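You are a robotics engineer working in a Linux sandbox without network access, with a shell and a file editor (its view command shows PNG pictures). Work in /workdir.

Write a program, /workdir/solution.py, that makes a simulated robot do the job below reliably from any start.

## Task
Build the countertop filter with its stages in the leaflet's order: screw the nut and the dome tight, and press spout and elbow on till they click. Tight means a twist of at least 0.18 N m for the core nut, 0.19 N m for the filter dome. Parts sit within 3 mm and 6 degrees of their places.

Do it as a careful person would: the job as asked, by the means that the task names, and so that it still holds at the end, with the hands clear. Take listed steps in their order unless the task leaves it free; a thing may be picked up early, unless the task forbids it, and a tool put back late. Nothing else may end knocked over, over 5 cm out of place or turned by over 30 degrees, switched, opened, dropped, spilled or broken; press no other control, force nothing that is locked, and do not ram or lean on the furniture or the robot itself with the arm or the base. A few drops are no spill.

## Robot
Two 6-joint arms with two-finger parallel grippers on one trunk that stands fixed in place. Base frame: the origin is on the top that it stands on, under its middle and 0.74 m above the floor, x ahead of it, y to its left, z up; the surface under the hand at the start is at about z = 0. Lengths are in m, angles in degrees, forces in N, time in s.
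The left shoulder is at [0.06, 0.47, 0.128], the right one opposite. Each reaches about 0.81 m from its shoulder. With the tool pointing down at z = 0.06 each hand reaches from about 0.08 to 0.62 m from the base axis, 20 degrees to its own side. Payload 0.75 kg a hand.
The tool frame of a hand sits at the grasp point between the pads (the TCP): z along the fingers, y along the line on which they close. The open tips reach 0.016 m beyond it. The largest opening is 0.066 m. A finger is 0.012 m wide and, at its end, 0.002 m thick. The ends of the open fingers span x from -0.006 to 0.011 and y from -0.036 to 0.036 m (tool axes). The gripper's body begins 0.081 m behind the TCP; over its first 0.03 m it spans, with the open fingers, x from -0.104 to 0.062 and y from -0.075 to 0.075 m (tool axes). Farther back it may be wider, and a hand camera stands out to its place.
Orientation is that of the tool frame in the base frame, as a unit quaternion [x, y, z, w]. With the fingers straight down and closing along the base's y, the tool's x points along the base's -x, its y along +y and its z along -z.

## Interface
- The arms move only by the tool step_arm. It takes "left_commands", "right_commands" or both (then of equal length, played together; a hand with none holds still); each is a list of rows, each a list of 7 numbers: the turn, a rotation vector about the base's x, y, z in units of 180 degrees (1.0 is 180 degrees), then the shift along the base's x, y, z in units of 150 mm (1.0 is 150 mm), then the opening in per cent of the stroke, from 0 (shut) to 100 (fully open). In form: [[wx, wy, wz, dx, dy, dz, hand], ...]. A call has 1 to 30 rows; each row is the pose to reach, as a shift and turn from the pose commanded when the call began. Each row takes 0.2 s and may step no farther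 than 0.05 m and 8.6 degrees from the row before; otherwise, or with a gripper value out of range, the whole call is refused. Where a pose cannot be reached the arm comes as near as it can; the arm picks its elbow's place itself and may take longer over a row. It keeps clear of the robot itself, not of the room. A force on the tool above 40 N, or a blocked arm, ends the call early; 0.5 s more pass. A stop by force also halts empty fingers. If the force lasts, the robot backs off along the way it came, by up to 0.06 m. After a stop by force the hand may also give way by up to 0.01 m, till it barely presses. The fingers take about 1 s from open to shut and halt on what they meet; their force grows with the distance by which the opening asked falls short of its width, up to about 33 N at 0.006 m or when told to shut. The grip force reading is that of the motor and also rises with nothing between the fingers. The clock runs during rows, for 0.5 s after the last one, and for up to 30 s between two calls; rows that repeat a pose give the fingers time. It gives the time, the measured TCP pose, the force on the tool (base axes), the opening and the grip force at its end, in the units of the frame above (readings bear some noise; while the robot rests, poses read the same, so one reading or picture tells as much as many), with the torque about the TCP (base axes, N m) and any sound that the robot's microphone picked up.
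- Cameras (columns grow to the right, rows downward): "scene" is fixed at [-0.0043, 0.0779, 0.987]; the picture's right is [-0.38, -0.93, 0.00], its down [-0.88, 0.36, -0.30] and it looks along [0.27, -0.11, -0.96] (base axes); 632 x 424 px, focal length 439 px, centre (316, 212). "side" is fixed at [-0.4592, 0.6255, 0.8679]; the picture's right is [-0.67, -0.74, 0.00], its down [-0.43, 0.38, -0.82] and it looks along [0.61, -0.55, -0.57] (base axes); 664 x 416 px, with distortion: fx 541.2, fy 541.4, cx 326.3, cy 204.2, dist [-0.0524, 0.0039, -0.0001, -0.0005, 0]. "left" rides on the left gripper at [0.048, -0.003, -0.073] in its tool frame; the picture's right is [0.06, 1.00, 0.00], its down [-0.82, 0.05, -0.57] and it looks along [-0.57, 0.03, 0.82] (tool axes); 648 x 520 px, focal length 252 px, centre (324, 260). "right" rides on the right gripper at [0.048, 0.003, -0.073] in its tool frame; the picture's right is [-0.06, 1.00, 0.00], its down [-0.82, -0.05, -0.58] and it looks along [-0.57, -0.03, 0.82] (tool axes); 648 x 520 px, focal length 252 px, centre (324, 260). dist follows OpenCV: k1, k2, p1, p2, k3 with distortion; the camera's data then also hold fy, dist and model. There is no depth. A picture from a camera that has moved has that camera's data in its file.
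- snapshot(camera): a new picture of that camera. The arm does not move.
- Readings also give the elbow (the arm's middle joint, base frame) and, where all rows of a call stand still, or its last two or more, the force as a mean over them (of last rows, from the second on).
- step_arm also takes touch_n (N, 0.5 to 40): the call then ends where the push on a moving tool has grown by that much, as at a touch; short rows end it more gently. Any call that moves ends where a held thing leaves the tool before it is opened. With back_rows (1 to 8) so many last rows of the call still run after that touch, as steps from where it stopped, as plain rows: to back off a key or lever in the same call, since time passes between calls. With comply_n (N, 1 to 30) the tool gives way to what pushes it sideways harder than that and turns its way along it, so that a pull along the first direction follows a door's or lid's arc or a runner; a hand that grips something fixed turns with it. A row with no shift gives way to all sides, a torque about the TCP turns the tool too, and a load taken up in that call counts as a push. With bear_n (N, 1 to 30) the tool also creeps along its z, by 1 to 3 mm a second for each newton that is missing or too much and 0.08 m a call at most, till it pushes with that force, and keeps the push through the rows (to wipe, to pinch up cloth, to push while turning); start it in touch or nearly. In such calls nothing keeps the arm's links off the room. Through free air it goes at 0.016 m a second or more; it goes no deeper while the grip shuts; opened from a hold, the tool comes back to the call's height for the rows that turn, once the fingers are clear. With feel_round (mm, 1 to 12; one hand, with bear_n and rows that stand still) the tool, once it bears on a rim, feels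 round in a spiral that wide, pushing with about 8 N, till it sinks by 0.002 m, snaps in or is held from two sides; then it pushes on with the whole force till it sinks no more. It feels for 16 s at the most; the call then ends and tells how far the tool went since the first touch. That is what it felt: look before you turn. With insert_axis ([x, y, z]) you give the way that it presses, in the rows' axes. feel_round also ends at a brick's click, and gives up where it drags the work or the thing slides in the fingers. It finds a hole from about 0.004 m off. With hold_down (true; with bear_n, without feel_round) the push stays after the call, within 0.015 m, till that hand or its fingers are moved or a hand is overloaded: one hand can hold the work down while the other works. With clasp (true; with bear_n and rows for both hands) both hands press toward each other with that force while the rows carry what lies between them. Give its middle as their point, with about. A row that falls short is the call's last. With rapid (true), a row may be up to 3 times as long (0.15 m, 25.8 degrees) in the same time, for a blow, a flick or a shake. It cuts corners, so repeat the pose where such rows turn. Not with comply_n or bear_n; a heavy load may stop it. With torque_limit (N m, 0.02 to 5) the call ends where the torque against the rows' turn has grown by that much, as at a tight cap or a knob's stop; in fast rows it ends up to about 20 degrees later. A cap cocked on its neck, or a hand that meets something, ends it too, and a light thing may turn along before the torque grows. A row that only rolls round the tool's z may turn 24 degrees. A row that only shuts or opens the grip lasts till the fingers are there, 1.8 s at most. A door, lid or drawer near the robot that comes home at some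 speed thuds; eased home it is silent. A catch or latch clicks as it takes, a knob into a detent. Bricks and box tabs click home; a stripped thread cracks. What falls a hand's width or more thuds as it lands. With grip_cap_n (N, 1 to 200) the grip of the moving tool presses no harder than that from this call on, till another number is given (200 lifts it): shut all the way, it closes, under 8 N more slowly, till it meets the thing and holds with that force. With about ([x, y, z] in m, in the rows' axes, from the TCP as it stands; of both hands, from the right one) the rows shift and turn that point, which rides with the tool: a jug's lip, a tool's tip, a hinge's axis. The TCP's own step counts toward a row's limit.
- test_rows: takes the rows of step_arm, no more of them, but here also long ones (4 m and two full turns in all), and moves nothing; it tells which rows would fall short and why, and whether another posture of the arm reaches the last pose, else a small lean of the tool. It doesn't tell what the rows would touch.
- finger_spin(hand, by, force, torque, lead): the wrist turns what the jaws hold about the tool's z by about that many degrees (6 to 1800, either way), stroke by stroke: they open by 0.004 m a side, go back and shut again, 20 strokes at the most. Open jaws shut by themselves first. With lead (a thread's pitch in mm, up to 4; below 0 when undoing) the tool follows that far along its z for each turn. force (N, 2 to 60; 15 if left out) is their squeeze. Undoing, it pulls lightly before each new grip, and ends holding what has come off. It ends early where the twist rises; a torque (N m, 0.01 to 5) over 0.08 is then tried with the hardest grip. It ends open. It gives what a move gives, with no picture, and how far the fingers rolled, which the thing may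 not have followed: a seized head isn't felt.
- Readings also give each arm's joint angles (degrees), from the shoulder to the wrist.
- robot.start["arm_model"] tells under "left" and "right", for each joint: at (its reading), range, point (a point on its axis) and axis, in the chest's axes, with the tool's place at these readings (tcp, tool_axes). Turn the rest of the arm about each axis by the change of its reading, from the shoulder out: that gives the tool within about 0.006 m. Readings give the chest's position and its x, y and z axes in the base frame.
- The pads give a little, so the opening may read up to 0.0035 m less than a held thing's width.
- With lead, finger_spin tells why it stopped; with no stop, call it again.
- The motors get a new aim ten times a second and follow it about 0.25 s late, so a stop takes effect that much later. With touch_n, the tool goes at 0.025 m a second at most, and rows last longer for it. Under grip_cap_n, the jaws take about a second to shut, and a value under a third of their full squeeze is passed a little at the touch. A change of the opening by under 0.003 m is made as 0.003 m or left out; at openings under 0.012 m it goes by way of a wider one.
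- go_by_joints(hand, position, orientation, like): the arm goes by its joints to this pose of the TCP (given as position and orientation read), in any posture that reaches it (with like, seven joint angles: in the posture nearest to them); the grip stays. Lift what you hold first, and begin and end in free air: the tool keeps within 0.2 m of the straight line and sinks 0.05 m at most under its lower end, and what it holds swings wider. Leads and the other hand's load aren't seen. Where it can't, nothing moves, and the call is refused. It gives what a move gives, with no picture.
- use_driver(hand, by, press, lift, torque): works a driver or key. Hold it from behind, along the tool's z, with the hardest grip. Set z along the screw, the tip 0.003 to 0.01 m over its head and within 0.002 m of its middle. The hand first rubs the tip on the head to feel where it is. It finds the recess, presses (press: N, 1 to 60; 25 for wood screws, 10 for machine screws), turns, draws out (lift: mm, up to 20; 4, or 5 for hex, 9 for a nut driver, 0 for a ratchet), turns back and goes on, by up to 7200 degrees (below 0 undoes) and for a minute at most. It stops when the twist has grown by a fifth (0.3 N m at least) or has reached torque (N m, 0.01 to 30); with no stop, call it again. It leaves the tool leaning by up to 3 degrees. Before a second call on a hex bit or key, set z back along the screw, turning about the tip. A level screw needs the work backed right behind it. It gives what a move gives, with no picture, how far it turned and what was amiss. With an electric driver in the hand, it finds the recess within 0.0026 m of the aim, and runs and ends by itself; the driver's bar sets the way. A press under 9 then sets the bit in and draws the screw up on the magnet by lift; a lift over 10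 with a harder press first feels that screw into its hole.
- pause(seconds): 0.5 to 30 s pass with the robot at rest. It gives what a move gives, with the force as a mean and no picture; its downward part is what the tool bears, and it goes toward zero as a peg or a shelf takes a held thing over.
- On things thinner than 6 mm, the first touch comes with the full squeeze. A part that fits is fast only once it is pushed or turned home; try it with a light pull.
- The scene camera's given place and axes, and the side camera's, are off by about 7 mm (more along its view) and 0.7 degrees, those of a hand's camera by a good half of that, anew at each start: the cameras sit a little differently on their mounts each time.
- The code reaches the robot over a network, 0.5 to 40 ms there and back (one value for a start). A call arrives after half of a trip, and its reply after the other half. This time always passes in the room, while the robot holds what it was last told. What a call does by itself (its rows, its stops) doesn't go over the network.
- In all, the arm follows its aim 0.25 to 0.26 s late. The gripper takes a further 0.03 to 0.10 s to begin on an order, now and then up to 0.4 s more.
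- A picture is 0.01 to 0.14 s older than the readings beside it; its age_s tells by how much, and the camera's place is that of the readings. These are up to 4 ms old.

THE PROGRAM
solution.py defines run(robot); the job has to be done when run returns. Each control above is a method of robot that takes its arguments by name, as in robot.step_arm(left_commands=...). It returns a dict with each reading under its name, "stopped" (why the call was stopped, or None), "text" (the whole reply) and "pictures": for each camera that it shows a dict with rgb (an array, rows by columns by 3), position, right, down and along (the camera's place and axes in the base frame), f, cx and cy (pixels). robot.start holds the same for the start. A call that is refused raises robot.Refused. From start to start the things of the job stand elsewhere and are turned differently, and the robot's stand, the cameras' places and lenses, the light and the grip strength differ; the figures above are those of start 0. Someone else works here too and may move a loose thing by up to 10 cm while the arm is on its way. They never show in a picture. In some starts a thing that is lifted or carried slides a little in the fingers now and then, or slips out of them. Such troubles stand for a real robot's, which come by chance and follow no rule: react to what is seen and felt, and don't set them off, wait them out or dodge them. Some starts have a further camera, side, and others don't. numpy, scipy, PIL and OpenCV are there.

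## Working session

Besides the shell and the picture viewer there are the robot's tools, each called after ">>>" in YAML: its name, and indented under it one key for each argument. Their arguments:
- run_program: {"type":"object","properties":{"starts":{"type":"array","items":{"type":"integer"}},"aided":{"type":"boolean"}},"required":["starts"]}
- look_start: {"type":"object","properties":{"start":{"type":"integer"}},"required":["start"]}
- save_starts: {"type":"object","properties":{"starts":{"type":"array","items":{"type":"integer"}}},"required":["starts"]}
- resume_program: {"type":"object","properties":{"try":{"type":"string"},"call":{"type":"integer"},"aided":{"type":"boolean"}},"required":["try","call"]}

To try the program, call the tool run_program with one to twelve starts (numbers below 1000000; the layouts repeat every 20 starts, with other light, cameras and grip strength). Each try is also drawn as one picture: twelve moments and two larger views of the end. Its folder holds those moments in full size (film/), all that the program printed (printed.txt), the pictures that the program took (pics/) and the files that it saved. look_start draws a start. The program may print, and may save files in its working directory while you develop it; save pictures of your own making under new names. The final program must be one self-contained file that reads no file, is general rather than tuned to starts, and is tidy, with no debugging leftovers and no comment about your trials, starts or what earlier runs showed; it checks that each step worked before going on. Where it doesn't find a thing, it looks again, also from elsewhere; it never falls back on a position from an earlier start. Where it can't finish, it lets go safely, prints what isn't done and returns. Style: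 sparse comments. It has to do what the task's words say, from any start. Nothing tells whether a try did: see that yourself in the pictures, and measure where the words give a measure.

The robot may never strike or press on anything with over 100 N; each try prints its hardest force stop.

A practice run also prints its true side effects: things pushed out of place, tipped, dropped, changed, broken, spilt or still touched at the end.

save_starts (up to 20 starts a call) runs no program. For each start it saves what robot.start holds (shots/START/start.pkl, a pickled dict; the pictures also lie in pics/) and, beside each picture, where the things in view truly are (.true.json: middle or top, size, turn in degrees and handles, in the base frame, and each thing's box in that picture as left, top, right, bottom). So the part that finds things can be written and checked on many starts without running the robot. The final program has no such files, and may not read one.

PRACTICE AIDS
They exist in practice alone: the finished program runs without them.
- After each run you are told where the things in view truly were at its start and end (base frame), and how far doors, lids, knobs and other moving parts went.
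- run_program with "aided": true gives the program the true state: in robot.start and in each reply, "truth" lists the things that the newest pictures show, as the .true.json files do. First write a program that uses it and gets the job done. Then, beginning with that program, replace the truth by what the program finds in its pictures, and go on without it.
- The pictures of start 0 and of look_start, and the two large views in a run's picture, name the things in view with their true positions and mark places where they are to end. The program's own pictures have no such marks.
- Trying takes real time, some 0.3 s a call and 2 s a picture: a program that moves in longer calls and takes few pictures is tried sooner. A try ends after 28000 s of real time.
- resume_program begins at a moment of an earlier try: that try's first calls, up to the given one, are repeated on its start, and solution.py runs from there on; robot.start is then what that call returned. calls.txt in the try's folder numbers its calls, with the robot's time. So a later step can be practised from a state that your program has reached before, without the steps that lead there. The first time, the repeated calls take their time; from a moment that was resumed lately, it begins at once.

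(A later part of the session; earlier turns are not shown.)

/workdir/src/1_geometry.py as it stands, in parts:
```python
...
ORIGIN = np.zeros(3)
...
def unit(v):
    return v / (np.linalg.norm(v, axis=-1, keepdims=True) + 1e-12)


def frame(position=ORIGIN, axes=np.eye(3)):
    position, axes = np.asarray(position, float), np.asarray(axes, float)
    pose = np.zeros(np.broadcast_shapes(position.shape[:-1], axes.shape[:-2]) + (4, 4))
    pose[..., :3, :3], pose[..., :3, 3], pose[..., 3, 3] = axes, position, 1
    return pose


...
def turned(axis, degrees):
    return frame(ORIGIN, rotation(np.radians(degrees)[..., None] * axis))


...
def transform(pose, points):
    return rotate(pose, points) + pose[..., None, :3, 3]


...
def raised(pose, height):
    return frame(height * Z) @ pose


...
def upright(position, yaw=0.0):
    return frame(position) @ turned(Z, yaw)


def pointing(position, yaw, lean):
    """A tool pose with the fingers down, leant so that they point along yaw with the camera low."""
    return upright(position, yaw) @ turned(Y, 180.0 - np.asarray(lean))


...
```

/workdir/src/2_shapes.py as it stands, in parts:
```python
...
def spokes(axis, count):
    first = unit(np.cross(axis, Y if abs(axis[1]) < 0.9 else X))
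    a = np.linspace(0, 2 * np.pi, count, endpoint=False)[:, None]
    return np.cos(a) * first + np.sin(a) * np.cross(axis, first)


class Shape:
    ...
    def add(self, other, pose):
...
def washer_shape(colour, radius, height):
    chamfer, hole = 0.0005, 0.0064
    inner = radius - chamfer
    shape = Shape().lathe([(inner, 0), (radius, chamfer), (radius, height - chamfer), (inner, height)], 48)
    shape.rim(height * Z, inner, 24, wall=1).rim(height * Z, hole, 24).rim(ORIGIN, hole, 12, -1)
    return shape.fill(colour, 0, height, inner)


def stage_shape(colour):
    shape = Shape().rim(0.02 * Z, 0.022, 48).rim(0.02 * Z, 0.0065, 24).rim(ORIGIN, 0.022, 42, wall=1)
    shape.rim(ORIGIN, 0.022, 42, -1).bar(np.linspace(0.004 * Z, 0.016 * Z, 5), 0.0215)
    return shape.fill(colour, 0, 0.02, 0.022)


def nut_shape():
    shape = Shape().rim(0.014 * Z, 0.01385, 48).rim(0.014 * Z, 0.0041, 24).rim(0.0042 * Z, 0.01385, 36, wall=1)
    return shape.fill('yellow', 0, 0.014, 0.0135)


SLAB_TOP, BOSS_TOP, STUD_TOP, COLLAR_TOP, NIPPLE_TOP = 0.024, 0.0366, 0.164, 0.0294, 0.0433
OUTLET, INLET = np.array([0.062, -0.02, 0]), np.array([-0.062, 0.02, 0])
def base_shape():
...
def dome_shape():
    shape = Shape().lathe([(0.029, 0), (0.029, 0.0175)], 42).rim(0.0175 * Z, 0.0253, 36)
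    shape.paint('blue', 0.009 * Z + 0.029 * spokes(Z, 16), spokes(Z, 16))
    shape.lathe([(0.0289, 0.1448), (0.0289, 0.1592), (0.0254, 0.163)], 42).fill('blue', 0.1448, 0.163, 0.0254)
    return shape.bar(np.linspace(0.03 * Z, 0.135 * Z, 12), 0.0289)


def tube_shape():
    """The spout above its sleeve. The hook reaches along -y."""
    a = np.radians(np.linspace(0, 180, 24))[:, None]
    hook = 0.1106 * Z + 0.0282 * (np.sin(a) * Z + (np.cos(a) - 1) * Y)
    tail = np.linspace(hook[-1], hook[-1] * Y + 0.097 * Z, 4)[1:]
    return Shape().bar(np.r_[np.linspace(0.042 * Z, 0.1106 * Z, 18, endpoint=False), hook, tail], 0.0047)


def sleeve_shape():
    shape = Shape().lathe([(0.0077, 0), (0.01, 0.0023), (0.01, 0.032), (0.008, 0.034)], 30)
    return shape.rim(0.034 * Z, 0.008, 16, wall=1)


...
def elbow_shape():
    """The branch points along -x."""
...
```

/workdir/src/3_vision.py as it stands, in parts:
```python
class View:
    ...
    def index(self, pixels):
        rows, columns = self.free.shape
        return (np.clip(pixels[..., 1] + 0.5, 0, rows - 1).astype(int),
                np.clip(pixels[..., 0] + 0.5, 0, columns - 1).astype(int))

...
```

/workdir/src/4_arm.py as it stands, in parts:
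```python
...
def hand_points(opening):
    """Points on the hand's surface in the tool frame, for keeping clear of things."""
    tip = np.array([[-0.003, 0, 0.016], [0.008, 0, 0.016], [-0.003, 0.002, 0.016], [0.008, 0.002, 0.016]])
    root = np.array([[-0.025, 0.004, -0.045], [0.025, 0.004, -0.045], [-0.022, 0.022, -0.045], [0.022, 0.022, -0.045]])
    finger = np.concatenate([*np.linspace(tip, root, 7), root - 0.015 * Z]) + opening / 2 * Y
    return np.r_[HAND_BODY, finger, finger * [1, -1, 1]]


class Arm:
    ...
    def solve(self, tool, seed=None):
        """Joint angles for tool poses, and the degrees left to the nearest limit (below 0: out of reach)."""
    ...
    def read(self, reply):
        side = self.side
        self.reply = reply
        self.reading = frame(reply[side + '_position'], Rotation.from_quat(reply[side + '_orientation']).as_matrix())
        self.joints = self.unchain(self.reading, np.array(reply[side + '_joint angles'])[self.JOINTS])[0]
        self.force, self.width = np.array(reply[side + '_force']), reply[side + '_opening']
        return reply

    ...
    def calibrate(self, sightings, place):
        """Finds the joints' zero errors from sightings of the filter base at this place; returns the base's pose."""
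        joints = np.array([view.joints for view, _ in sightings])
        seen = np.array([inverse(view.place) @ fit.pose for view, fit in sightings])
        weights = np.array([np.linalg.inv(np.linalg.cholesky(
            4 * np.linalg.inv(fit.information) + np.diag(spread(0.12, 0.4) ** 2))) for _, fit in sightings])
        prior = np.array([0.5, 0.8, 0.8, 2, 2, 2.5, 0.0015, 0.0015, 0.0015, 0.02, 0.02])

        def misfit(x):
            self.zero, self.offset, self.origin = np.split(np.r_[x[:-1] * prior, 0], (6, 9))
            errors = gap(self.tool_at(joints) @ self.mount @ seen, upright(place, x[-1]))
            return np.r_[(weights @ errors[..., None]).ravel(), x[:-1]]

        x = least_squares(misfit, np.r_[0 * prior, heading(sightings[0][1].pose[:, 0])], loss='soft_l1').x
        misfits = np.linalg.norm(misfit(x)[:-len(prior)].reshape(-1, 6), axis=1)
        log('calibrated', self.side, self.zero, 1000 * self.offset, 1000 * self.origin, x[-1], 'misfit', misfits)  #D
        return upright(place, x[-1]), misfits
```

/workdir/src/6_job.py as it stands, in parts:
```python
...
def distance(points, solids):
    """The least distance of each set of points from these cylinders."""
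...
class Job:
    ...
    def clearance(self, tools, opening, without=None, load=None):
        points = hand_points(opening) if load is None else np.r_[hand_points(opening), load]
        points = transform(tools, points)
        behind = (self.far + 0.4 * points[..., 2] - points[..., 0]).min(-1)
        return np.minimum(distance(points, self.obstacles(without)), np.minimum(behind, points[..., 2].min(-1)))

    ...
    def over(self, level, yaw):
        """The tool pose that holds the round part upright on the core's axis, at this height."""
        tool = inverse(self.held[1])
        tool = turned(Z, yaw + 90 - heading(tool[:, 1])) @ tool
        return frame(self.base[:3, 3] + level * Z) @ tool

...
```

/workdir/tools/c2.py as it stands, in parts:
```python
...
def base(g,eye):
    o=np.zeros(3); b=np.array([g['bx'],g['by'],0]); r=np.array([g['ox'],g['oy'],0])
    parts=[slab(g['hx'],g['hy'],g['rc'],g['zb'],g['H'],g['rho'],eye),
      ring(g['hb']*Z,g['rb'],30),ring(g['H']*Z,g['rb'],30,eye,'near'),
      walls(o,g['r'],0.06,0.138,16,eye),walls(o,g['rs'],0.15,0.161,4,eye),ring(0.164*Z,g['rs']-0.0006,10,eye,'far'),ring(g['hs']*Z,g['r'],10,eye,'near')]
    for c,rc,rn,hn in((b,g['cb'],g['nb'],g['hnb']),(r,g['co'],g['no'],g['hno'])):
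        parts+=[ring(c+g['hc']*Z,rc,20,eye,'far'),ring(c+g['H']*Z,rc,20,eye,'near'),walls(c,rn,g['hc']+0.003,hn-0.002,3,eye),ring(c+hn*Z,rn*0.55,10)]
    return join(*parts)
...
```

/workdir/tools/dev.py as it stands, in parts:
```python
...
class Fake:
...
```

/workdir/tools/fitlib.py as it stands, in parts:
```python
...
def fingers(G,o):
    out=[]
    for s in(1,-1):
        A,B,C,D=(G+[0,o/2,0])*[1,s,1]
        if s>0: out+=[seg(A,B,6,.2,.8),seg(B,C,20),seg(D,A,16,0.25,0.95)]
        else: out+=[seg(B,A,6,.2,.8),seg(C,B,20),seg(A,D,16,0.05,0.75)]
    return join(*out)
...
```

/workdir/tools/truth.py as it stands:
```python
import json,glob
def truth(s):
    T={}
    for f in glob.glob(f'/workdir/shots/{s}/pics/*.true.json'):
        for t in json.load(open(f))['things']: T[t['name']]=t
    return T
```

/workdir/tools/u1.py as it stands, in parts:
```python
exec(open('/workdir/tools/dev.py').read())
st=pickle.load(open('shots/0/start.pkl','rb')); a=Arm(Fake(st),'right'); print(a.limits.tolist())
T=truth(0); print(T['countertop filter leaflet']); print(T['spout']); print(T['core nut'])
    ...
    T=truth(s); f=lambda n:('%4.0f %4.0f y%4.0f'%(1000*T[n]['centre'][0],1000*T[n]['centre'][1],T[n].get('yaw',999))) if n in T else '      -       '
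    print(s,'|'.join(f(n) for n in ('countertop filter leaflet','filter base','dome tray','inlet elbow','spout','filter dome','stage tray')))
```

View /workdir/v/a.png

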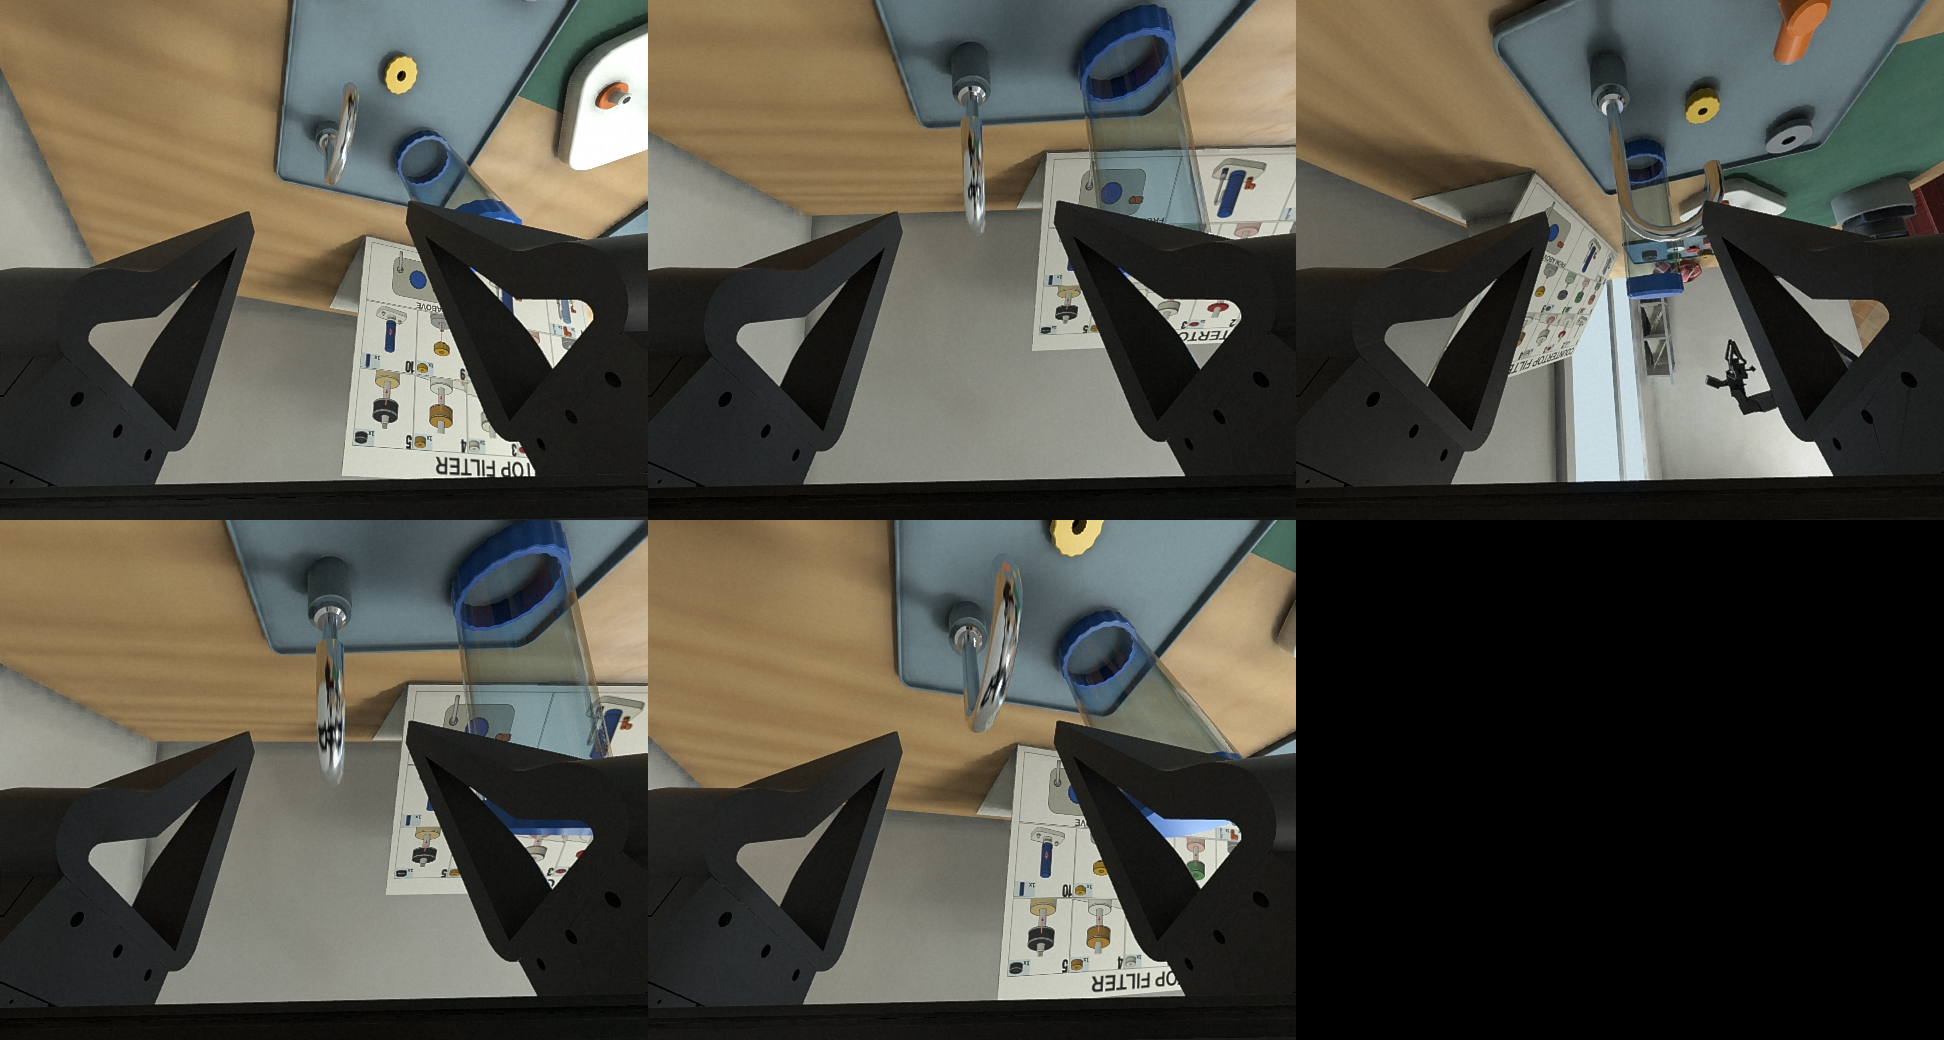

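```bash
cd /workdir; cat > src/5_parts.py <<'E'


class Part:
    """A part of the filter, in a frame at the middle of its underside.

    seat: its place on the base. bulk: cylinders that enclose it. width: between the fingers.
    grasps: tool poses in its frame, by lean and yaw. entry: the top of what it goes over.
    rests: the height at which it lies on the tray.
    """

    def __init__(self, name, shape, seat, bulk, width, grasps, entry=STUD_TOP, rests=0.004, squeeze=20):
        self.name, self.shape, self.seat, self.bulk, self.width = name, shape, frame(seat), bulk, width
        self.grasps, self.entry, self.rests, self.squeeze = grasps, entry, rests, squeeze
        self.round, self.level = not seat[:2].any(), seat[2]
        self.points = np.concatenate([centre + radius * spokes(unit(b - a), 8) for a, b, radius in bulk
                                      for centre in np.linspace(a, b, 2 + int(np.linalg.norm(b - a) / 0.02))])


PAD = np.array([0.0025, 0, 0.009])
ALL_ROUND = np.arange(0, 360, 10.0)


def grasps(hold, leans, yaws=ALL_ROUND, pad=PAD):
    return pointing(hold, np.array(yaws, float), np.array(leans, float)[:, None]) @ frame(-pad)


def disc(name, shape, radius, height, level, holds, **more):
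    return Part(name, shape, level * Z, [(ORIGIN, height * Z, radius)], 2 * radius, holds, **more)


SEAL = disc('core seal', washer_shape('red', 0.01885, 0.004), 0.01885, 0.004, BOSS_TOP, grasps(0.004 * Z, [38]),
            rests=0.012, squeeze=200)
STAGES = [disc(name + ' stage', stage_shape(colour), 0.022, 0.02, BOSS_TOP + 0.004 + 0.02 * k, grasps(0.013 * Z, [35]))
          for k, (name, colour) in enumerate([('sediment', 'white'), ('alloy', 'gold'), ('carbon', 'black'),
                                              ('mineral', 'pink'), ('stone', 'green')])]
PLATE = disc('pressure plate', washer_shape('grey', 0.0208, 0.008), 0.0208, 0.008, BOSS_TOP + 0.104,
             grasps(0.0085 * Z, [0, 10]), rests=0.012)
NUT = disc('core nut', nut_shape(), 0.0142, 0.014, BOSS_TOP + 0.112, grasps(0.0105 * Z, [0], pad=PAD * Z))
DOME = disc('filter dome', dome_shape(), 0.029, 0.163, SLAB_TOP, grasps(0.152 * Z, [15, 20, 25, 30, 35]))
SPOUT = Part('spout', tube_shape().add(sleeve_shape(), np.eye(4)), OUTLET + COLLAR_TOP * Z,
             [(ORIGIN, 0.034 * Z, 0.01), (0.034 * Z, 0.125 * Z, 0.005), (0.125 * Z, 0.125 * Z - 0.056 * Y, 0.018),
              (0.095 * Z - 0.056 * Y, 0.125 * Z - 0.056 * Y, 0.005)],
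             0.0094, grasps(0.115 * Z, [-10, 0, 10, 20], [-90, 90]), NIPPLE_TOP, squeeze=200)
ELBOW = Part('inlet elbow', elbow_shape(), INLET + COLLAR_TOP * Z,
             [(ORIGIN, 0.034 * Z, 0.01), (0.0232 * Z, 0.0232 * Z - 0.028 * X, 0.01)],
             0.02, grasps(0.0232 * Z - 0.002 * X, [-50, -40, -35, -30, 40, 45, 50, 60], [0, 180]), NIPPLE_TOP, squeeze=200)
PARTS = [SEAL, *STAGES, PLATE, NUT, DOME, SPOUT, ELBOW]

BASE = base_shape()
BASE_BULK = [(x * X, x * X + SLAB_TOP * Z, 0.06) for x in (-0.035, 0, 0.035)] + [
    (ORIGIN, BOSS_TOP * Z, 0.025), (ORIGIN, STUD_TOP * Z, 0.006),
    (OUTLET, OUTLET + NIPPLE_TOP * Z, 0.008), (INLET, INLET + NIPPLE_TOP * Z, 0.008)]
TRUNK = [(ORIGIN, 0.05 * Z, 0.05), (ORIGIN, Z, 0.03)]
PEDESTAL = [(ORIGIN, 0.03 * Z, 0.11), (ORIGIN, 0.2 * Z, 0.07)]
E
cat > tools/u3.py <<'E'
exec(open('/workdir/tools/dev.py').read())
st=pickle.load(open('shots/0/start.pkl','rb'))
def cost(job,arm,tools,opening,without,lift):
    shape=tools.shape[:-2]; tools=tools.reshape(-1,4,4)
    joints, room = arm.solve(tools)
    room = np.minimum(room, arm.solve(raised(tools, lift), joints)[1])
    clear = np.full(len(tools), -1.0)
    if (room>2).any(): clear[room > 2] = job.clearance(tools[room > 2], opening, without)
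    c = np.abs(joints[:, 3]) / 60 + np.abs(joints[:, 5]) / 200 + np.maximum(25 - room, 0) / 10+np.maximum(0.012 - clear, 0) * 200
    return c.reshape(shape),room.reshape(shape),clear.reshape(shape),joints.reshape(shape+(6,))
for s in range(20):
    T=truth(s); job=Job(Fake(st)); arm=job.arms['right']
    job.base=upright(T['filter base']['centre'][:2]+[0],T['filter base']['yaw']); job.far=T['stage tray']['centre'][0]+0.15
    out='%2d yaw %4d'%(s,T['filter base']['yaw'])
    for part in (SPOUT,ELBOW):
        job.built=PARTS[:PARTS.index(part)]; t=T[part.name]
        pose=upright(t['centre'][:2]+[0.004],t['yaw'])@frame(0.0256*Y if part is SPOUT else 0.009*X)
        a=cost(job,arm,pose@part.grasps,part.width+0.016,part,0.05); b=cost(job,arm,job.base@part.seat@part.grasps,part.width+0.012,part,0.03)
        c=a[0]+b[0]; k=np.unravel_index(c.argmin(),c.shape)
        out+=' | %s %s cost %.1f room %3.0f %3.0f clear %3.0f %3.0f j %s'%(part.name[:5],tuple(map(int,k)),c[k],a[1][k],b[1][k],1000*a[2][k],1000*b[2][k],b[3][k][3:].round())
    print(out)
E
python3 tools/u3.py
```

```text
 0 yaw  132 | spout (0, 1) cost 2.4 room  36  28 clear  68   5 j [  -6.   74. -147.] | inlet (3, 1) cost 2.2 room  43  52 clear  18   8 j [35. 60. 73.]
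 1 yaw -154 | spout (3, 1) cost 1.6 room  39  28 clear 111   9 j [-15.  93. 131.] | inlet (3, 0) cost 9.6 room  36  24 clear  18 -26 j [ -24.   32. -136.]
 2 yaw  -22 | spout (3, 1) cost 1.1 room  43  46 clear 111   9 j [ 1. 54. -2.] | inlet (3, 1) cost 6.0 room  45  31 clear  18 -12 j [-27.  86. -60.]
 3 yaw  -37 | spout (3, 1) cost 1.4 room  46  52 clear 111   9 j [-7. 60. 19.] | inlet (3, 0) cost 10.0 room  23  25 clear  18 -26 j [31. 71. 97.]
 4 yaw   96 | spout (3, 0) cost 4.1 room  13  27 clear  98   5 j [-17.  84.  58.] | inlet (3, 1) cost 2.3 room  45  36 clear  18   8 j [ 36.  44. 101.]
 5 yaw   84 | spout (2, 1) cost 2.2 room  52  23 clear  87   6 j [   9.   96. -113.] | inlet (3, 1) cost 3.3 room  45  18 clear  18   8 j [ 33.  26. 125.]
 6 yaw  -97 | spout (3, 1) cost 1.6 room  40  50 clear 111   9 j [-20.  71.  80.] | inlet (3, 0) cost 9.6 room  33  29 clear  18 -26 j [ 23.  37. 136.]
 7 yaw -111 | spout (3, 1) cost 1.7 room  40  39 clear 111   9 j [-20.  82. 107.] | inlet (4, 1) cost 11.3 room  28   5 clear  18 -27 j [ 6. 13. -8.]
 8 yaw    5 | spout (3, 1) cost 1.4 room  41  54 clear 111   9 j [ 15.  62. -46.] | inlet (3, 1) cost 5.6 room  45  50 clear  18  -9 j [-35.  61. -76.]
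 9 yaw  130 | spout (0, 1) cost 2.6 room  35  23 clear  46   5 j [  -5.   77. -152.] | inlet (3, 1) cost 2.2 room  47  47 clear  18   8 j [34. 65. 73.]
10 yaw   30 | spout (3, 1) cost 1.6 room  40  26 clear 111   9 j [ 20.  91. -77.] | inlet (3, 1) cost 2.4 room  44  26 clear  18   8 j [ -32.   34. -120.]
11 yaw  148 | spout (1, 0) cost 3.9 room  11  27 clear 112   4 j [ 0. 93.  8.] | inlet (3, 1) cost 2.1 room  44  35 clear  18   8 j [29. 81. 63.]
12 yaw  -46 | spout (3, 1) cost 1.2 room  42  49 clear 111   9 j [-8. 57. 23.] | inlet (3, 0) cost 9.7 room  30  34 clear  18 -26 j [32. 64. 95.]
13 yaw   40 | spout (1, 1) cost 205.5 room  45  -1 clear  64 -1000 j [ -0. 116. -79.] | inlet (3, 1) cost 2.9 room  48  20 clear  18   8 j [ -26.   28. -136.]
14 yaw   59 | spout (3, 1) cost 1.6 room  40  30 clear 111   9 j [ 20.  91. -93.] | inlet (3, 1) cost 3.5 room  44  14 clear  18   8 j [ -21.   22. -147.]
15 yaw  159 | spout (0, 0) cost 3.2 room  17  21 clear 111   6 j [-0. 99. -2.] | inlet (3, 1) cost 2.0 room  43  37 clear  18   8 j [26. 84. 53.]
16 yaw   97 | spout (3, 0) cost 4.6 room   7  29 clear  80   5 j [-16.  82.  55.] | inlet (3, 1) cost 2.4 room  43  39 clear  18   8 j [36. 47. 97.]
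17 yaw  165 | spout (1, 0) cost 3.7 room  12  28 clear  96   4 j [ -0.  92. -11.] | inlet (4, 0) cost 8.9 room  24  12 clear  18 -14 j [  33.  110. -123.]
18 yaw  -54 | spout (3, 1) cost 1.2 room  41  48 clear 111   9 j [-8. 56. 24.] | inlet (3, 1) cost 3.4 room  47  11 clear  18   8 j [-24. 108. -55.]
19 yaw -154 | spout (3, 1) cost 2.1 room  41  22 clear 111   9 j [-14.  98. 135.] | inlet (3, 0) cost 9.7 room  29  29 clear  18 -26 j [ -27.   37. -128.]
```

```bash
cd /workdir; cat > tools/u3.py <<'E'
exec(open('/workdir/tools/dev.py').read())
st=pickle.load(open('shots/0/start.pkl','rb'))
def cost(job,arm,tools,opening,without,lift):
    shape=tools.shape[:-2]; tools=tools.reshape(-1,4,4)
    joints, room = arm.solve(tools)
    room = np.minimum(room, arm.solve(raised(tools, lift), joints)[1])
    clear = np.full(len(tools), -1.0)
    if (room>2).any(): clear[room > 2] = job.clearance(tools[room > 2], opening, without)
    c = np.abs(joints[:, 3]) / 60 + np.abs(joints[:, 5]) / 200 + np.maximum(25 - room, 0) / 10+np.maximum(0.012 - clear, 0) * 200+np.maximum(0.003-clear,0)*2000
    return c.reshape(shape),room.reshape(shape),clear.reshape(shape),joints.reshape(shape+(6,))
a=np.radians(np.linspace(0,180,7))[:,None]; hook=0.1106 * Z + 0.0282 * (np.sin(a) * Z + (np.cos(a) - 1) * Y)
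hook=np.r_[hook,[hook[-1]-0.0136*Z]]; HB=[(p,q,0.0047) for p,q in zip(hook,hook[1:])]
F={SPOUT:[],ELBOW:[]}
for h in (0.045,0.07,0.095,0.11):
  for l in (-50,-40,-30,-20,-10,0,10,20,30,40,50,60):
    for y in range(0,360,15):
        g=pointing(h*Z,float(y),float(l))@frame(-PAD)
        d=distance(transform(g,hand_points(0.0094)),HB[1:])
        if d>0.0015 and (y%180==90 or d>0.005): F[SPOUT].append(((h,l,y),0.0094,g))
for l in (-65,-60,-50,-40,-35,-30,30,35,40,45,50,60,65):
    for y in (0,180): F[ELBOW].append(((0,l,y),0.02,pointing(0.0232*Z-0.002*X,float(y),float(l))@frame(-PAD)))
    for y in (90,270): F[ELBOW].append(((0,l,y),0.038,pointing(0.0232*Z-0.009*X,float(y),float(l))@frame(-PAD)))
print(len(F[SPOUT]))
for s in range(20):
    T=truth(s); job=Job(Fake(st)); arm=job.arms['right']
    job.base=upright(T['filter base']['centre'][:2]+[0],T['filter base']['yaw']); job.far=T['stage tray']['centre'][0]+0.15
    out='%2d yaw %4d'%(s,T['filter base']['yaw'])
    for part in (SPOUT,ELBOW):
        job.built=PARTS[:PARTS.index(part)]; t=T[part.name]
        pose=upright(t['centre'][:2]+[0.004],t['yaw'])@frame(0.0256*Y if part is SPOUT else 0.009*X)
        best=(1e9,)
        for w in set(f[1] for f in F[part]):
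            fs=[f for f in F[part] if f[1]==w]; G=np.array([f[2] for f in fs])
            a=cost(job,arm,pose@G,w+0.016,part,0.05); b=cost(job,arm,job.base@part.seat@G,w+0.01,part,0.025)
            c=a[0]+b[0]; k=c.argmin()
            if c[k]<best[0]: best=(c[k],' | %s %s cost %.1f room %3.0f %3.0f clear %3.0f %3.0f j %s'%(part.name[:5],fs[k][0],c[k],a[1][k],b[1][k],1000*a[2][k],1000*b[2][k],b[3][k][3:].round()))
        out+=best[1]
    print(out)
E
time python3 tools/u3.py
```

```text
338
 0 yaw  132 | spout (0.11, 0, 0) cost 0.8 room  47  34 clear 107  13 j [ -0.  87. -60.] | inlet (0, -30, 180) cost 2.4 room  43  52 clear  18   7 j [35. 60. 73.]
 1 yaw -154 | spout (0.11, 10, 180) cost 0.9 room  47  54 clear  83  18 j [-6. 67. 37.] | inlet (0, -30, 90) cost 2.0 room  40  39 clear  18   7 j [33. 65. 85.]
 2 yaw  -22 | spout (0.11, 30, 90) cost 0.8 room  35  31 clear 105  12 j [ 2. 39. -3.] | inlet (0, 30, 270) cost 6.2 room  16   2 clear  18   7 j [   7.  119. -166.]
 3 yaw  -37 | spout (0.095, 10, 150) cost 0.6 room  48  45 clear  91  17 j [  8.  75. -50.] | inlet (0, 60, 90) cost 14.7 room  16  23 clear   8  -0 j [-98.  32. 120.]
 4 yaw   96 | spout (0.095, -20, 90) cost 2.6 room  31  30 clear  40   4 j [ -17.   79. -120.] | inlet (0, -30, 90) cost 2.4 room  42  37 clear  18   7 j [-37.  45. -99.]
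 5 yaw   84 | spout (0.11, 0, 0) cost 0.6 room  47  31 clear  85  13 j [ -0.  90. -20.] | inlet (0, -30, 90) cost 2.1 room  40  48 clear  18   7 j [-37.  56. -72.]
 6 yaw  -97 | spout (0.095, 10, 150) cost 0.5 room  51  55 clear  88  17 j [-1. 63.  6.] | inlet (0, -35, 270) cost 60.3 room  15  31 clear   3 -21 j [-38.  68. -86.]
 7 yaw -111 | spout (0.11, 10, 180) cost 0.6 room  50  57 clear 106  18 j [-1. 65.  4.] | inlet (0, -30, 90) cost 2.0 room  41  25 clear  18   7 j [29. 85. 72.]
 8 yaw    5 | spout (0.11, 0, 0) cost 0.8 room  47  39 clear 103  13 j [ 0. 82. 54.] | inlet (0, -30, 90) cost 2.1 room  42  18 clear  18   7 j [ -7. 104. -14.]
 9 yaw  130 | spout (0.11, 0, 0) cost 0.8 room  47  29 clear  96  13 j [ -0.  92. -64.] | inlet (0, -30, 180) cost 2.4 room  47  47 clear  18   7 j [34. 65. 73.]
10 yaw   30 | spout (0.11, 30, 90) cost 1.4 room  28  30 clear 105  12 j [ 30.  86. -83.] | inlet (0, -30, 90) cost 1.8 room  41  31 clear  18   7 j [-23.  91. -47.]
11 yaw  148 | spout (0.11, 0, 0) cost 0.9 room  47  30 clear 104  13 j [ -0.  91. -82.] | inlet (0, -30, 180) cost 2.3 room  44  35 clear  18   7 j [29. 81. 63.]
12 yaw  -46 | spout (0.095, 10, 150) cost 0.7 room  50  51 clear  91  17 j [  8.  70. -48.] | inlet (0, 60, 90) cost 15.4 room  11  27 clear   8  -0 j [-99.  35. 125.]
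13 yaw   40 | spout (0.11, 30, 90) cost 1.7 room  28  22 clear 105  12 j [ 30.  94. -87.] | inlet (0, -30, 90) cost 1.9 room  40  37 clear  18   7 j [-26.  85. -53.]
14 yaw   59 | spout (0.11, 0, 0) cost 0.5 room  47  29 clear 107  13 j [ 0. 92.  4.] | inlet (0, -30, 90) cost 1.9 room  41  47 clear  18   7 j [-28.  76. -53.]
15 yaw  159 | spout (0.11, 0, 0) cost 1.0 room  48  38 clear 107  13 j [ -0.  83. -92.] | inlet (0, -30, 180) cost 2.1 room  43  37 clear  18   7 j [26. 84. 53.]
16 yaw   97 | spout (0.095, -20, 90) cost 2.5 room  30  31 clear  22   4 j [ -17.   77. -123.] | inlet (0, -30, 90) cost 2.3 room  41  34 clear  18   7 j [ -36.   42. -104.]
17 yaw  165 | spout (0.11, 0, 0) cost 1.0 room  47  30 clear  87  13 j [  -0.   90. -101.] | inlet (0, -30, 90) cost 2.3 room  40  29 clear  18   7 j [ 27.  37. 129.]
18 yaw  -54 | spout (0.095, 10, 150) cost 0.7 room  50  53 clear  91  17 j [  8.  68. -48.] | inlet (0, -30, 180) cost 3.5 room  47  11 clear  18   7 j [-24. 108. -55.]
19 yaw -154 | spout (0.11, 10, 180) cost 0.9 room  50  51 clear  97  18 j [-7. 70. 44.] | inlet (0, -30, 90) cost 2.2 room  41  38 clear  18   7 j [33. 63. 91.]
real	0m15.734s
user	0m14.958s
sys	0m0.281s
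```

```bash
cd /workdir; python3 - <<'E'
s=open('tools/u3.py').read()
a=s.index("for h in (0.045"); b=s.index("print(len(F")
s=s[:a]+'''
for h in (0.095,0.11):
  for l in (-30,-20,-10,0,10,20,30,40):
    for y in (90,270): F[SPOUT].append(((h,l,y),0.0094,pointing(h*Z,float(y),float(l))@frame(-PAD)))
if 'side' in sys.argv:
 for h in (0.045,0.085):
  for l in (-45,-35,35,45,55):
    for y in range(0,360,15):
        if np.sin(np.radians(y))*l<0.3*abs(l): F[SPOUT].append(((h,l,y),0.0094,pointing(h*Z,float(y),float(l))@frame(-PAD)))
for l in (-60,-50,-40,-35,-30,30,35,40,45,50,60):
    for y in (0,180): F[ELBOW].append(((0,l,y),0.02,pointing(0.0232*Z-0.002*X,float(y),float(l))@frame(-PAD)))
    if 'B' in sys.argv:
      for y in (90,270): F[ELBOW].append(((0,l,y),0.038,pointing(0.0232*Z-0.009*X,float(y),float(l))@frame(-PAD)))
for l in (-40,-30,-20,-10,0,10,20,30,40):
    for y in (0,180):
      for r in (-45,-30,-15,0,15,30,45):
        F[ELBOW].append((('C',l,y,r),0.0192,frame(0.0232*Z-0.02*X)@turned(X,float(r))@pointing(ORIGIN,float(y),float(l))@frame(-PAD)))
'''+s[b:]
s=s.replace("c=a[0]+b[0]; k","c=a[0]+b[0]+(1.5 if w==0.0192 else 0); k")
open('tools/u3.py','w').write(s)
E
python3 tools/u3.py; python3 tools/u3.py side B
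```

```text
32
 0 yaw  132 | spout (0.11, -20, 90) cost 1.9 room  27  33 clear  44   8 j [ -13.   61. -141.] | inlet (0, -30, 180) cost 2.4 room  43  52 clear  18   7 j [35. 60. 73.]
 1 yaw -154 | spout (0.11, 30, 90) cost 1.4 room  25  22 clear 105  12 j [-22. 100. 133.] | inlet ('C', -10, 0, -45) cost 6.4 room  29  16 clear   8   8 j [ 56.  55. 155.]
 2 yaw  -22 | spout (0.11, 30, 90) cost 0.8 room  35  31 clear 105  12 j [ 2. 39. -3.] | inlet ('C', -10, 180, -15) cost 3.0 room  49  24 clear  15   9 j [ -5.  98. -73.]
 3 yaw  -37 | spout (0.11, 30, 90) cost 1.2 room  39  37 clear 105  12 j [-13.  45.  25.] | inlet ('C', -20, 180, 15) cost 4.4 room  49  11 clear  14  10 j [-25.  91. -52.]
 4 yaw   96 | spout (0.11, -20, 90) cost 1.9 room  28  29 clear  46   8 j [ -17.   82. -121.] | inlet (0, -30, 180) cost 2.5 room  45  36 clear  18   7 j [ 36.  44. 101.]
 5 yaw   84 | spout (0.11, -20, 90) cost 2.0 room  25  41 clear  11   8 j [-20.  80. -99.] | inlet ('C', -20, 180, 0) cost 3.0 room  44  28 clear  19  12 j [ 15.  36. 142.]
 6 yaw  -97 | spout (0.11, 30, 90) cost 1.5 room  28  54 clear 105  12 j [-32.  68.  90.] | inlet ('C', -10, 0, -30) cost 5.4 room  42  16 clear  11   8 j [ 31.  93. 149.]
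 7 yaw -111 | spout (0.11, 30, 90) cost 1.5 room  29  38 clear 105  12 j [-29.  84. 113.] | inlet ('C', 0, 180, -30) cost 3.6 room  41  22 clear  11   9 j [ 29.  88. -16.]
 8 yaw    5 | spout (0.11, 30, 90) cost 1.3 room  30  44 clear 105  12 j [ 26.  52. -57.] | inlet ('C', -20, 180, 15) cost 3.3 room  37  34 clear  14  10 j [-28.  42. -76.]
 9 yaw  130 | spout (0.11, -20, 90) cost 1.9 room  25  27 clear  22   8 j [ -11.   62. -147.] | inlet (0, -30, 180) cost 2.4 room  47  47 clear  18   7 j [34. 65. 73.]
10 yaw   30 | spout (0.11, 30, 90) cost 1.4 room  28  30 clear 105  12 j [ 30.  86. -83.] | inlet (0, -30, 180) cost 2.6 room  44  26 clear  18   7 j [ -32.   34. -120.]
11 yaw  148 | spout (0.11, 30, 270) cost 3.7 room   7  36 clear  60   9 j [-7. 44. 14.] | inlet (0, -30, 180) cost 2.3 room  44  35 clear  18   7 j [29. 81. 63.]
12 yaw  -46 | spout (0.11, 30, 90) cost 1.1 room  32  35 clear 105  12 j [-16.  43.  30.] | inlet ('C', -20, 180, 15) cost 3.4 room  43  22 clear  14  10 j [-25.  84. -45.]
13 yaw   40 | spout (0.11, 30, 90) cost 1.7 room  28  22 clear 105  12 j [ 30.  94. -87.] | inlet ('C', -20, 180, 0) cost 2.9 room  47  25 clear  19  12 j [ -12.   39. -149.]
14 yaw   59 | spout (0.11, 30, 90) cost 1.5 room  28  32 clear 105  12 j [ 30.  90. -98.] | inlet ('C', 0, 0, -30) cost 3.5 room  41  47 clear  11   9 j [-28.  75.  37.]
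15 yaw  159 | spout (0.11, -10, 270) cost 3.0 room  17  23 clear 106   6 j [-0. 98. -2.] | inlet (0, -30, 180) cost 2.1 room  43  37 clear  18   7 j [26. 84. 53.]
16 yaw   97 | spout (0.11, -20, 90) cost 1.9 room  27  31 clear  28   8 j [ -16.   80. -124.] | inlet (0, -30, 180) cost 2.6 room  43  39 clear  18   7 j [36. 47. 97.]
17 yaw  165 | spout (0.11, -20, 90) cost 3.5 room  25   9 clear  12   8 j [  5.  59. 166.] | inlet ('C', 0, 180, -30) cost 3.4 room  40  30 clear  11   9 j [27. 38. 38.]
18 yaw  -54 | spout (0.11, 30, 90) cost 1.0 room  30  35 clear 105  12 j [-17.  43.  32.] | inlet ('C', -20, 180, 15) cost 3.1 room  38  28 clear  14  10 j [-25.  80. -42.]
19 yaw -154 | spout (0.11, -20, 90) cost 1.9 room  27  57 clear  24   8 j [ 19.  65. 114.] | inlet ('C', 0, 180, -30) cost 3.5 room  41  35 clear  11   8 j [32. 65.  2.]
182
 0 yaw  132 | spout (0.045, -35, 15) cost 1.7 room  50  28 clear  40  18 j [-31.  94. -60.] | inlet (0, -30, 180) cost 2.4 room  43  52 clear  18   7 j [35. 60. 73.]
 1 yaw -154 | spout (0.11, 30, 90) cost 1.4 room  25  22 clear 105  12 j [-22. 100. 133.] | inlet (0, -30, 90) cost 2.0 room  40  39 clear  18   7 j [33. 65. 85.]
 2 yaw  -22 | spout (0.11, 30, 90) cost 0.8 room  35  31 clear 105  12 j [ 2. 39. -3.] | inlet ('C', -10, 180, -15) cost 3.0 room  49  24 clear  15   9 j [ -5.  98. -73.]
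 3 yaw  -37 | spout (0.11, 30, 90) cost 1.2 room  39  37 clear 105  12 j [-13.  45.  25.] | inlet ('C', -20, 180, 15) cost 4.4 room  49  11 clear  14  10 j [-25.  91. -52.]
 4 yaw   96 | spout (0.11, -20, 90) cost 1.9 room  28  29 clear  46   8 j [ -17.   82. -121.] | inlet (0, -30, 90) cost 2.4 room  42  37 clear  18   7 j [-37.  45. -99.]
 5 yaw   84 | spout (0.11, -20, 90) cost 2.0 room  25  41 clear  11   8 j [-20.  80. -99.] | inlet (0, -30, 90) cost 2.1 room  40  48 clear  18   7 j [-37.  56. -72.]
 6 yaw  -97 | spout (0.11, 30, 90) cost 1.5 room  28  54 clear 105  12 j [-32.  68.  90.] | inlet ('C', -10, 0, -30) cost 5.4 room  42  16 clear  11   8 j [ 31.  93. 149.]
 7 yaw -111 | spout (0.11, 30, 90) cost 1.5 room  29  38 clear 105  12 j [-29.  84. 113.] | inlet (0, -30, 90) cost 2.0 room  41  25 clear  18   7 j [29. 85. 72.]
 8 yaw    5 | spout (0.11, 30, 90) cost 1.3 room  30  44 clear 105  12 j [ 26.  52. -57.] | inlet (0, -30, 90) cost 2.1 room  42  18 clear  18   7 j [ -7. 104. -14.]
 9 yaw  130 | spout (0.045, -35, 30) cost 1.7 room  42  31 clear  21  15 j [-35.  82. -74.] | inlet (0, -30, 180) cost 2.4 room  47  47 clear  18   7 j [34. 65. 73.]
10 yaw   30 | spout (0.11, 30, 90) cost 1.4 room  28  30 clear 105  12 j [ 30.  86. -83.] | inlet (0, -30, 90) cost 1.8 room  41  31 clear  18   7 j [-23.  91. -47.]
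11 yaw  148 | spout (0.045, -35, 30) cost 1.8 room  43  39 clear  22  15 j [-38.  68. -84.] | inlet (0, -30, 180) cost 2.3 room  44  35 clear  18   7 j [29. 81. 63.]
12 yaw  -46 | spout (0.11, 30, 90) cost 1.1 room  32  35 clear 105  12 j [-16.  43.  30.] | inlet ('C', -20, 180, 15) cost 3.4 room  43  22 clear  14  10 j [-25.  84. -45.]
13 yaw   40 | spout (0.11, 30, 90) cost 1.7 room  28  22 clear 105  12 j [ 30.  94. -87.] | inlet (0, -30, 90) cost 1.9 room  40  37 clear  18   7 j [-26.  85. -53.]
14 yaw   59 | spout (0.11, 30, 90) cost 1.5 room  28  32 clear 105  12 j [ 30.  90. -98.] | inlet (0, -30, 90) cost 1.9 room  41  47 clear  18   7 j [-28.  76. -53.]
15 yaw  159 | spout (0.085, -35, 45) cost 1.8 room  31  42 clear  33  20 j [ -38.   50. -103.] | inlet (0, -30, 180) cost 2.1 room  43  37 clear  18   7 j [26. 84. 53.]
16 yaw   97 | spout (0.11, -20, 90) cost 1.9 room  27  31 clear  28   8 j [ -16.   80. -124.] | inlet (0, -30, 90) cost 2.3 room  41  34 clear  18   7 j [ -36.   42. -104.]
17 yaw  165 | spout (0.085, -35, 30) cost 1.9 room  36  49 clear  29  22 j [ -37.   57. -102.] | inlet (0, -30, 90) cost 2.3 room  40  29 clear  18   7 j [ 27.  37. 129.]
18 yaw  -54 | spout (0.11, 30, 90) cost 1.0 room  30  35 clear 105  12 j [-17.  43.  32.] | inlet ('C', -20, 180, 15) cost 3.1 room  38  28 clear  14  10 j [-25.  80. -42.]
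19 yaw -154 | spout (0.11, -20, 90) cost 1.9 room  27  57 clear  24   8 j [ 19.  65. 114.] | inlet (0, -30, 90) cost 2.2 room  41  38 clear  18   7 j [33. 63. 91.]
```

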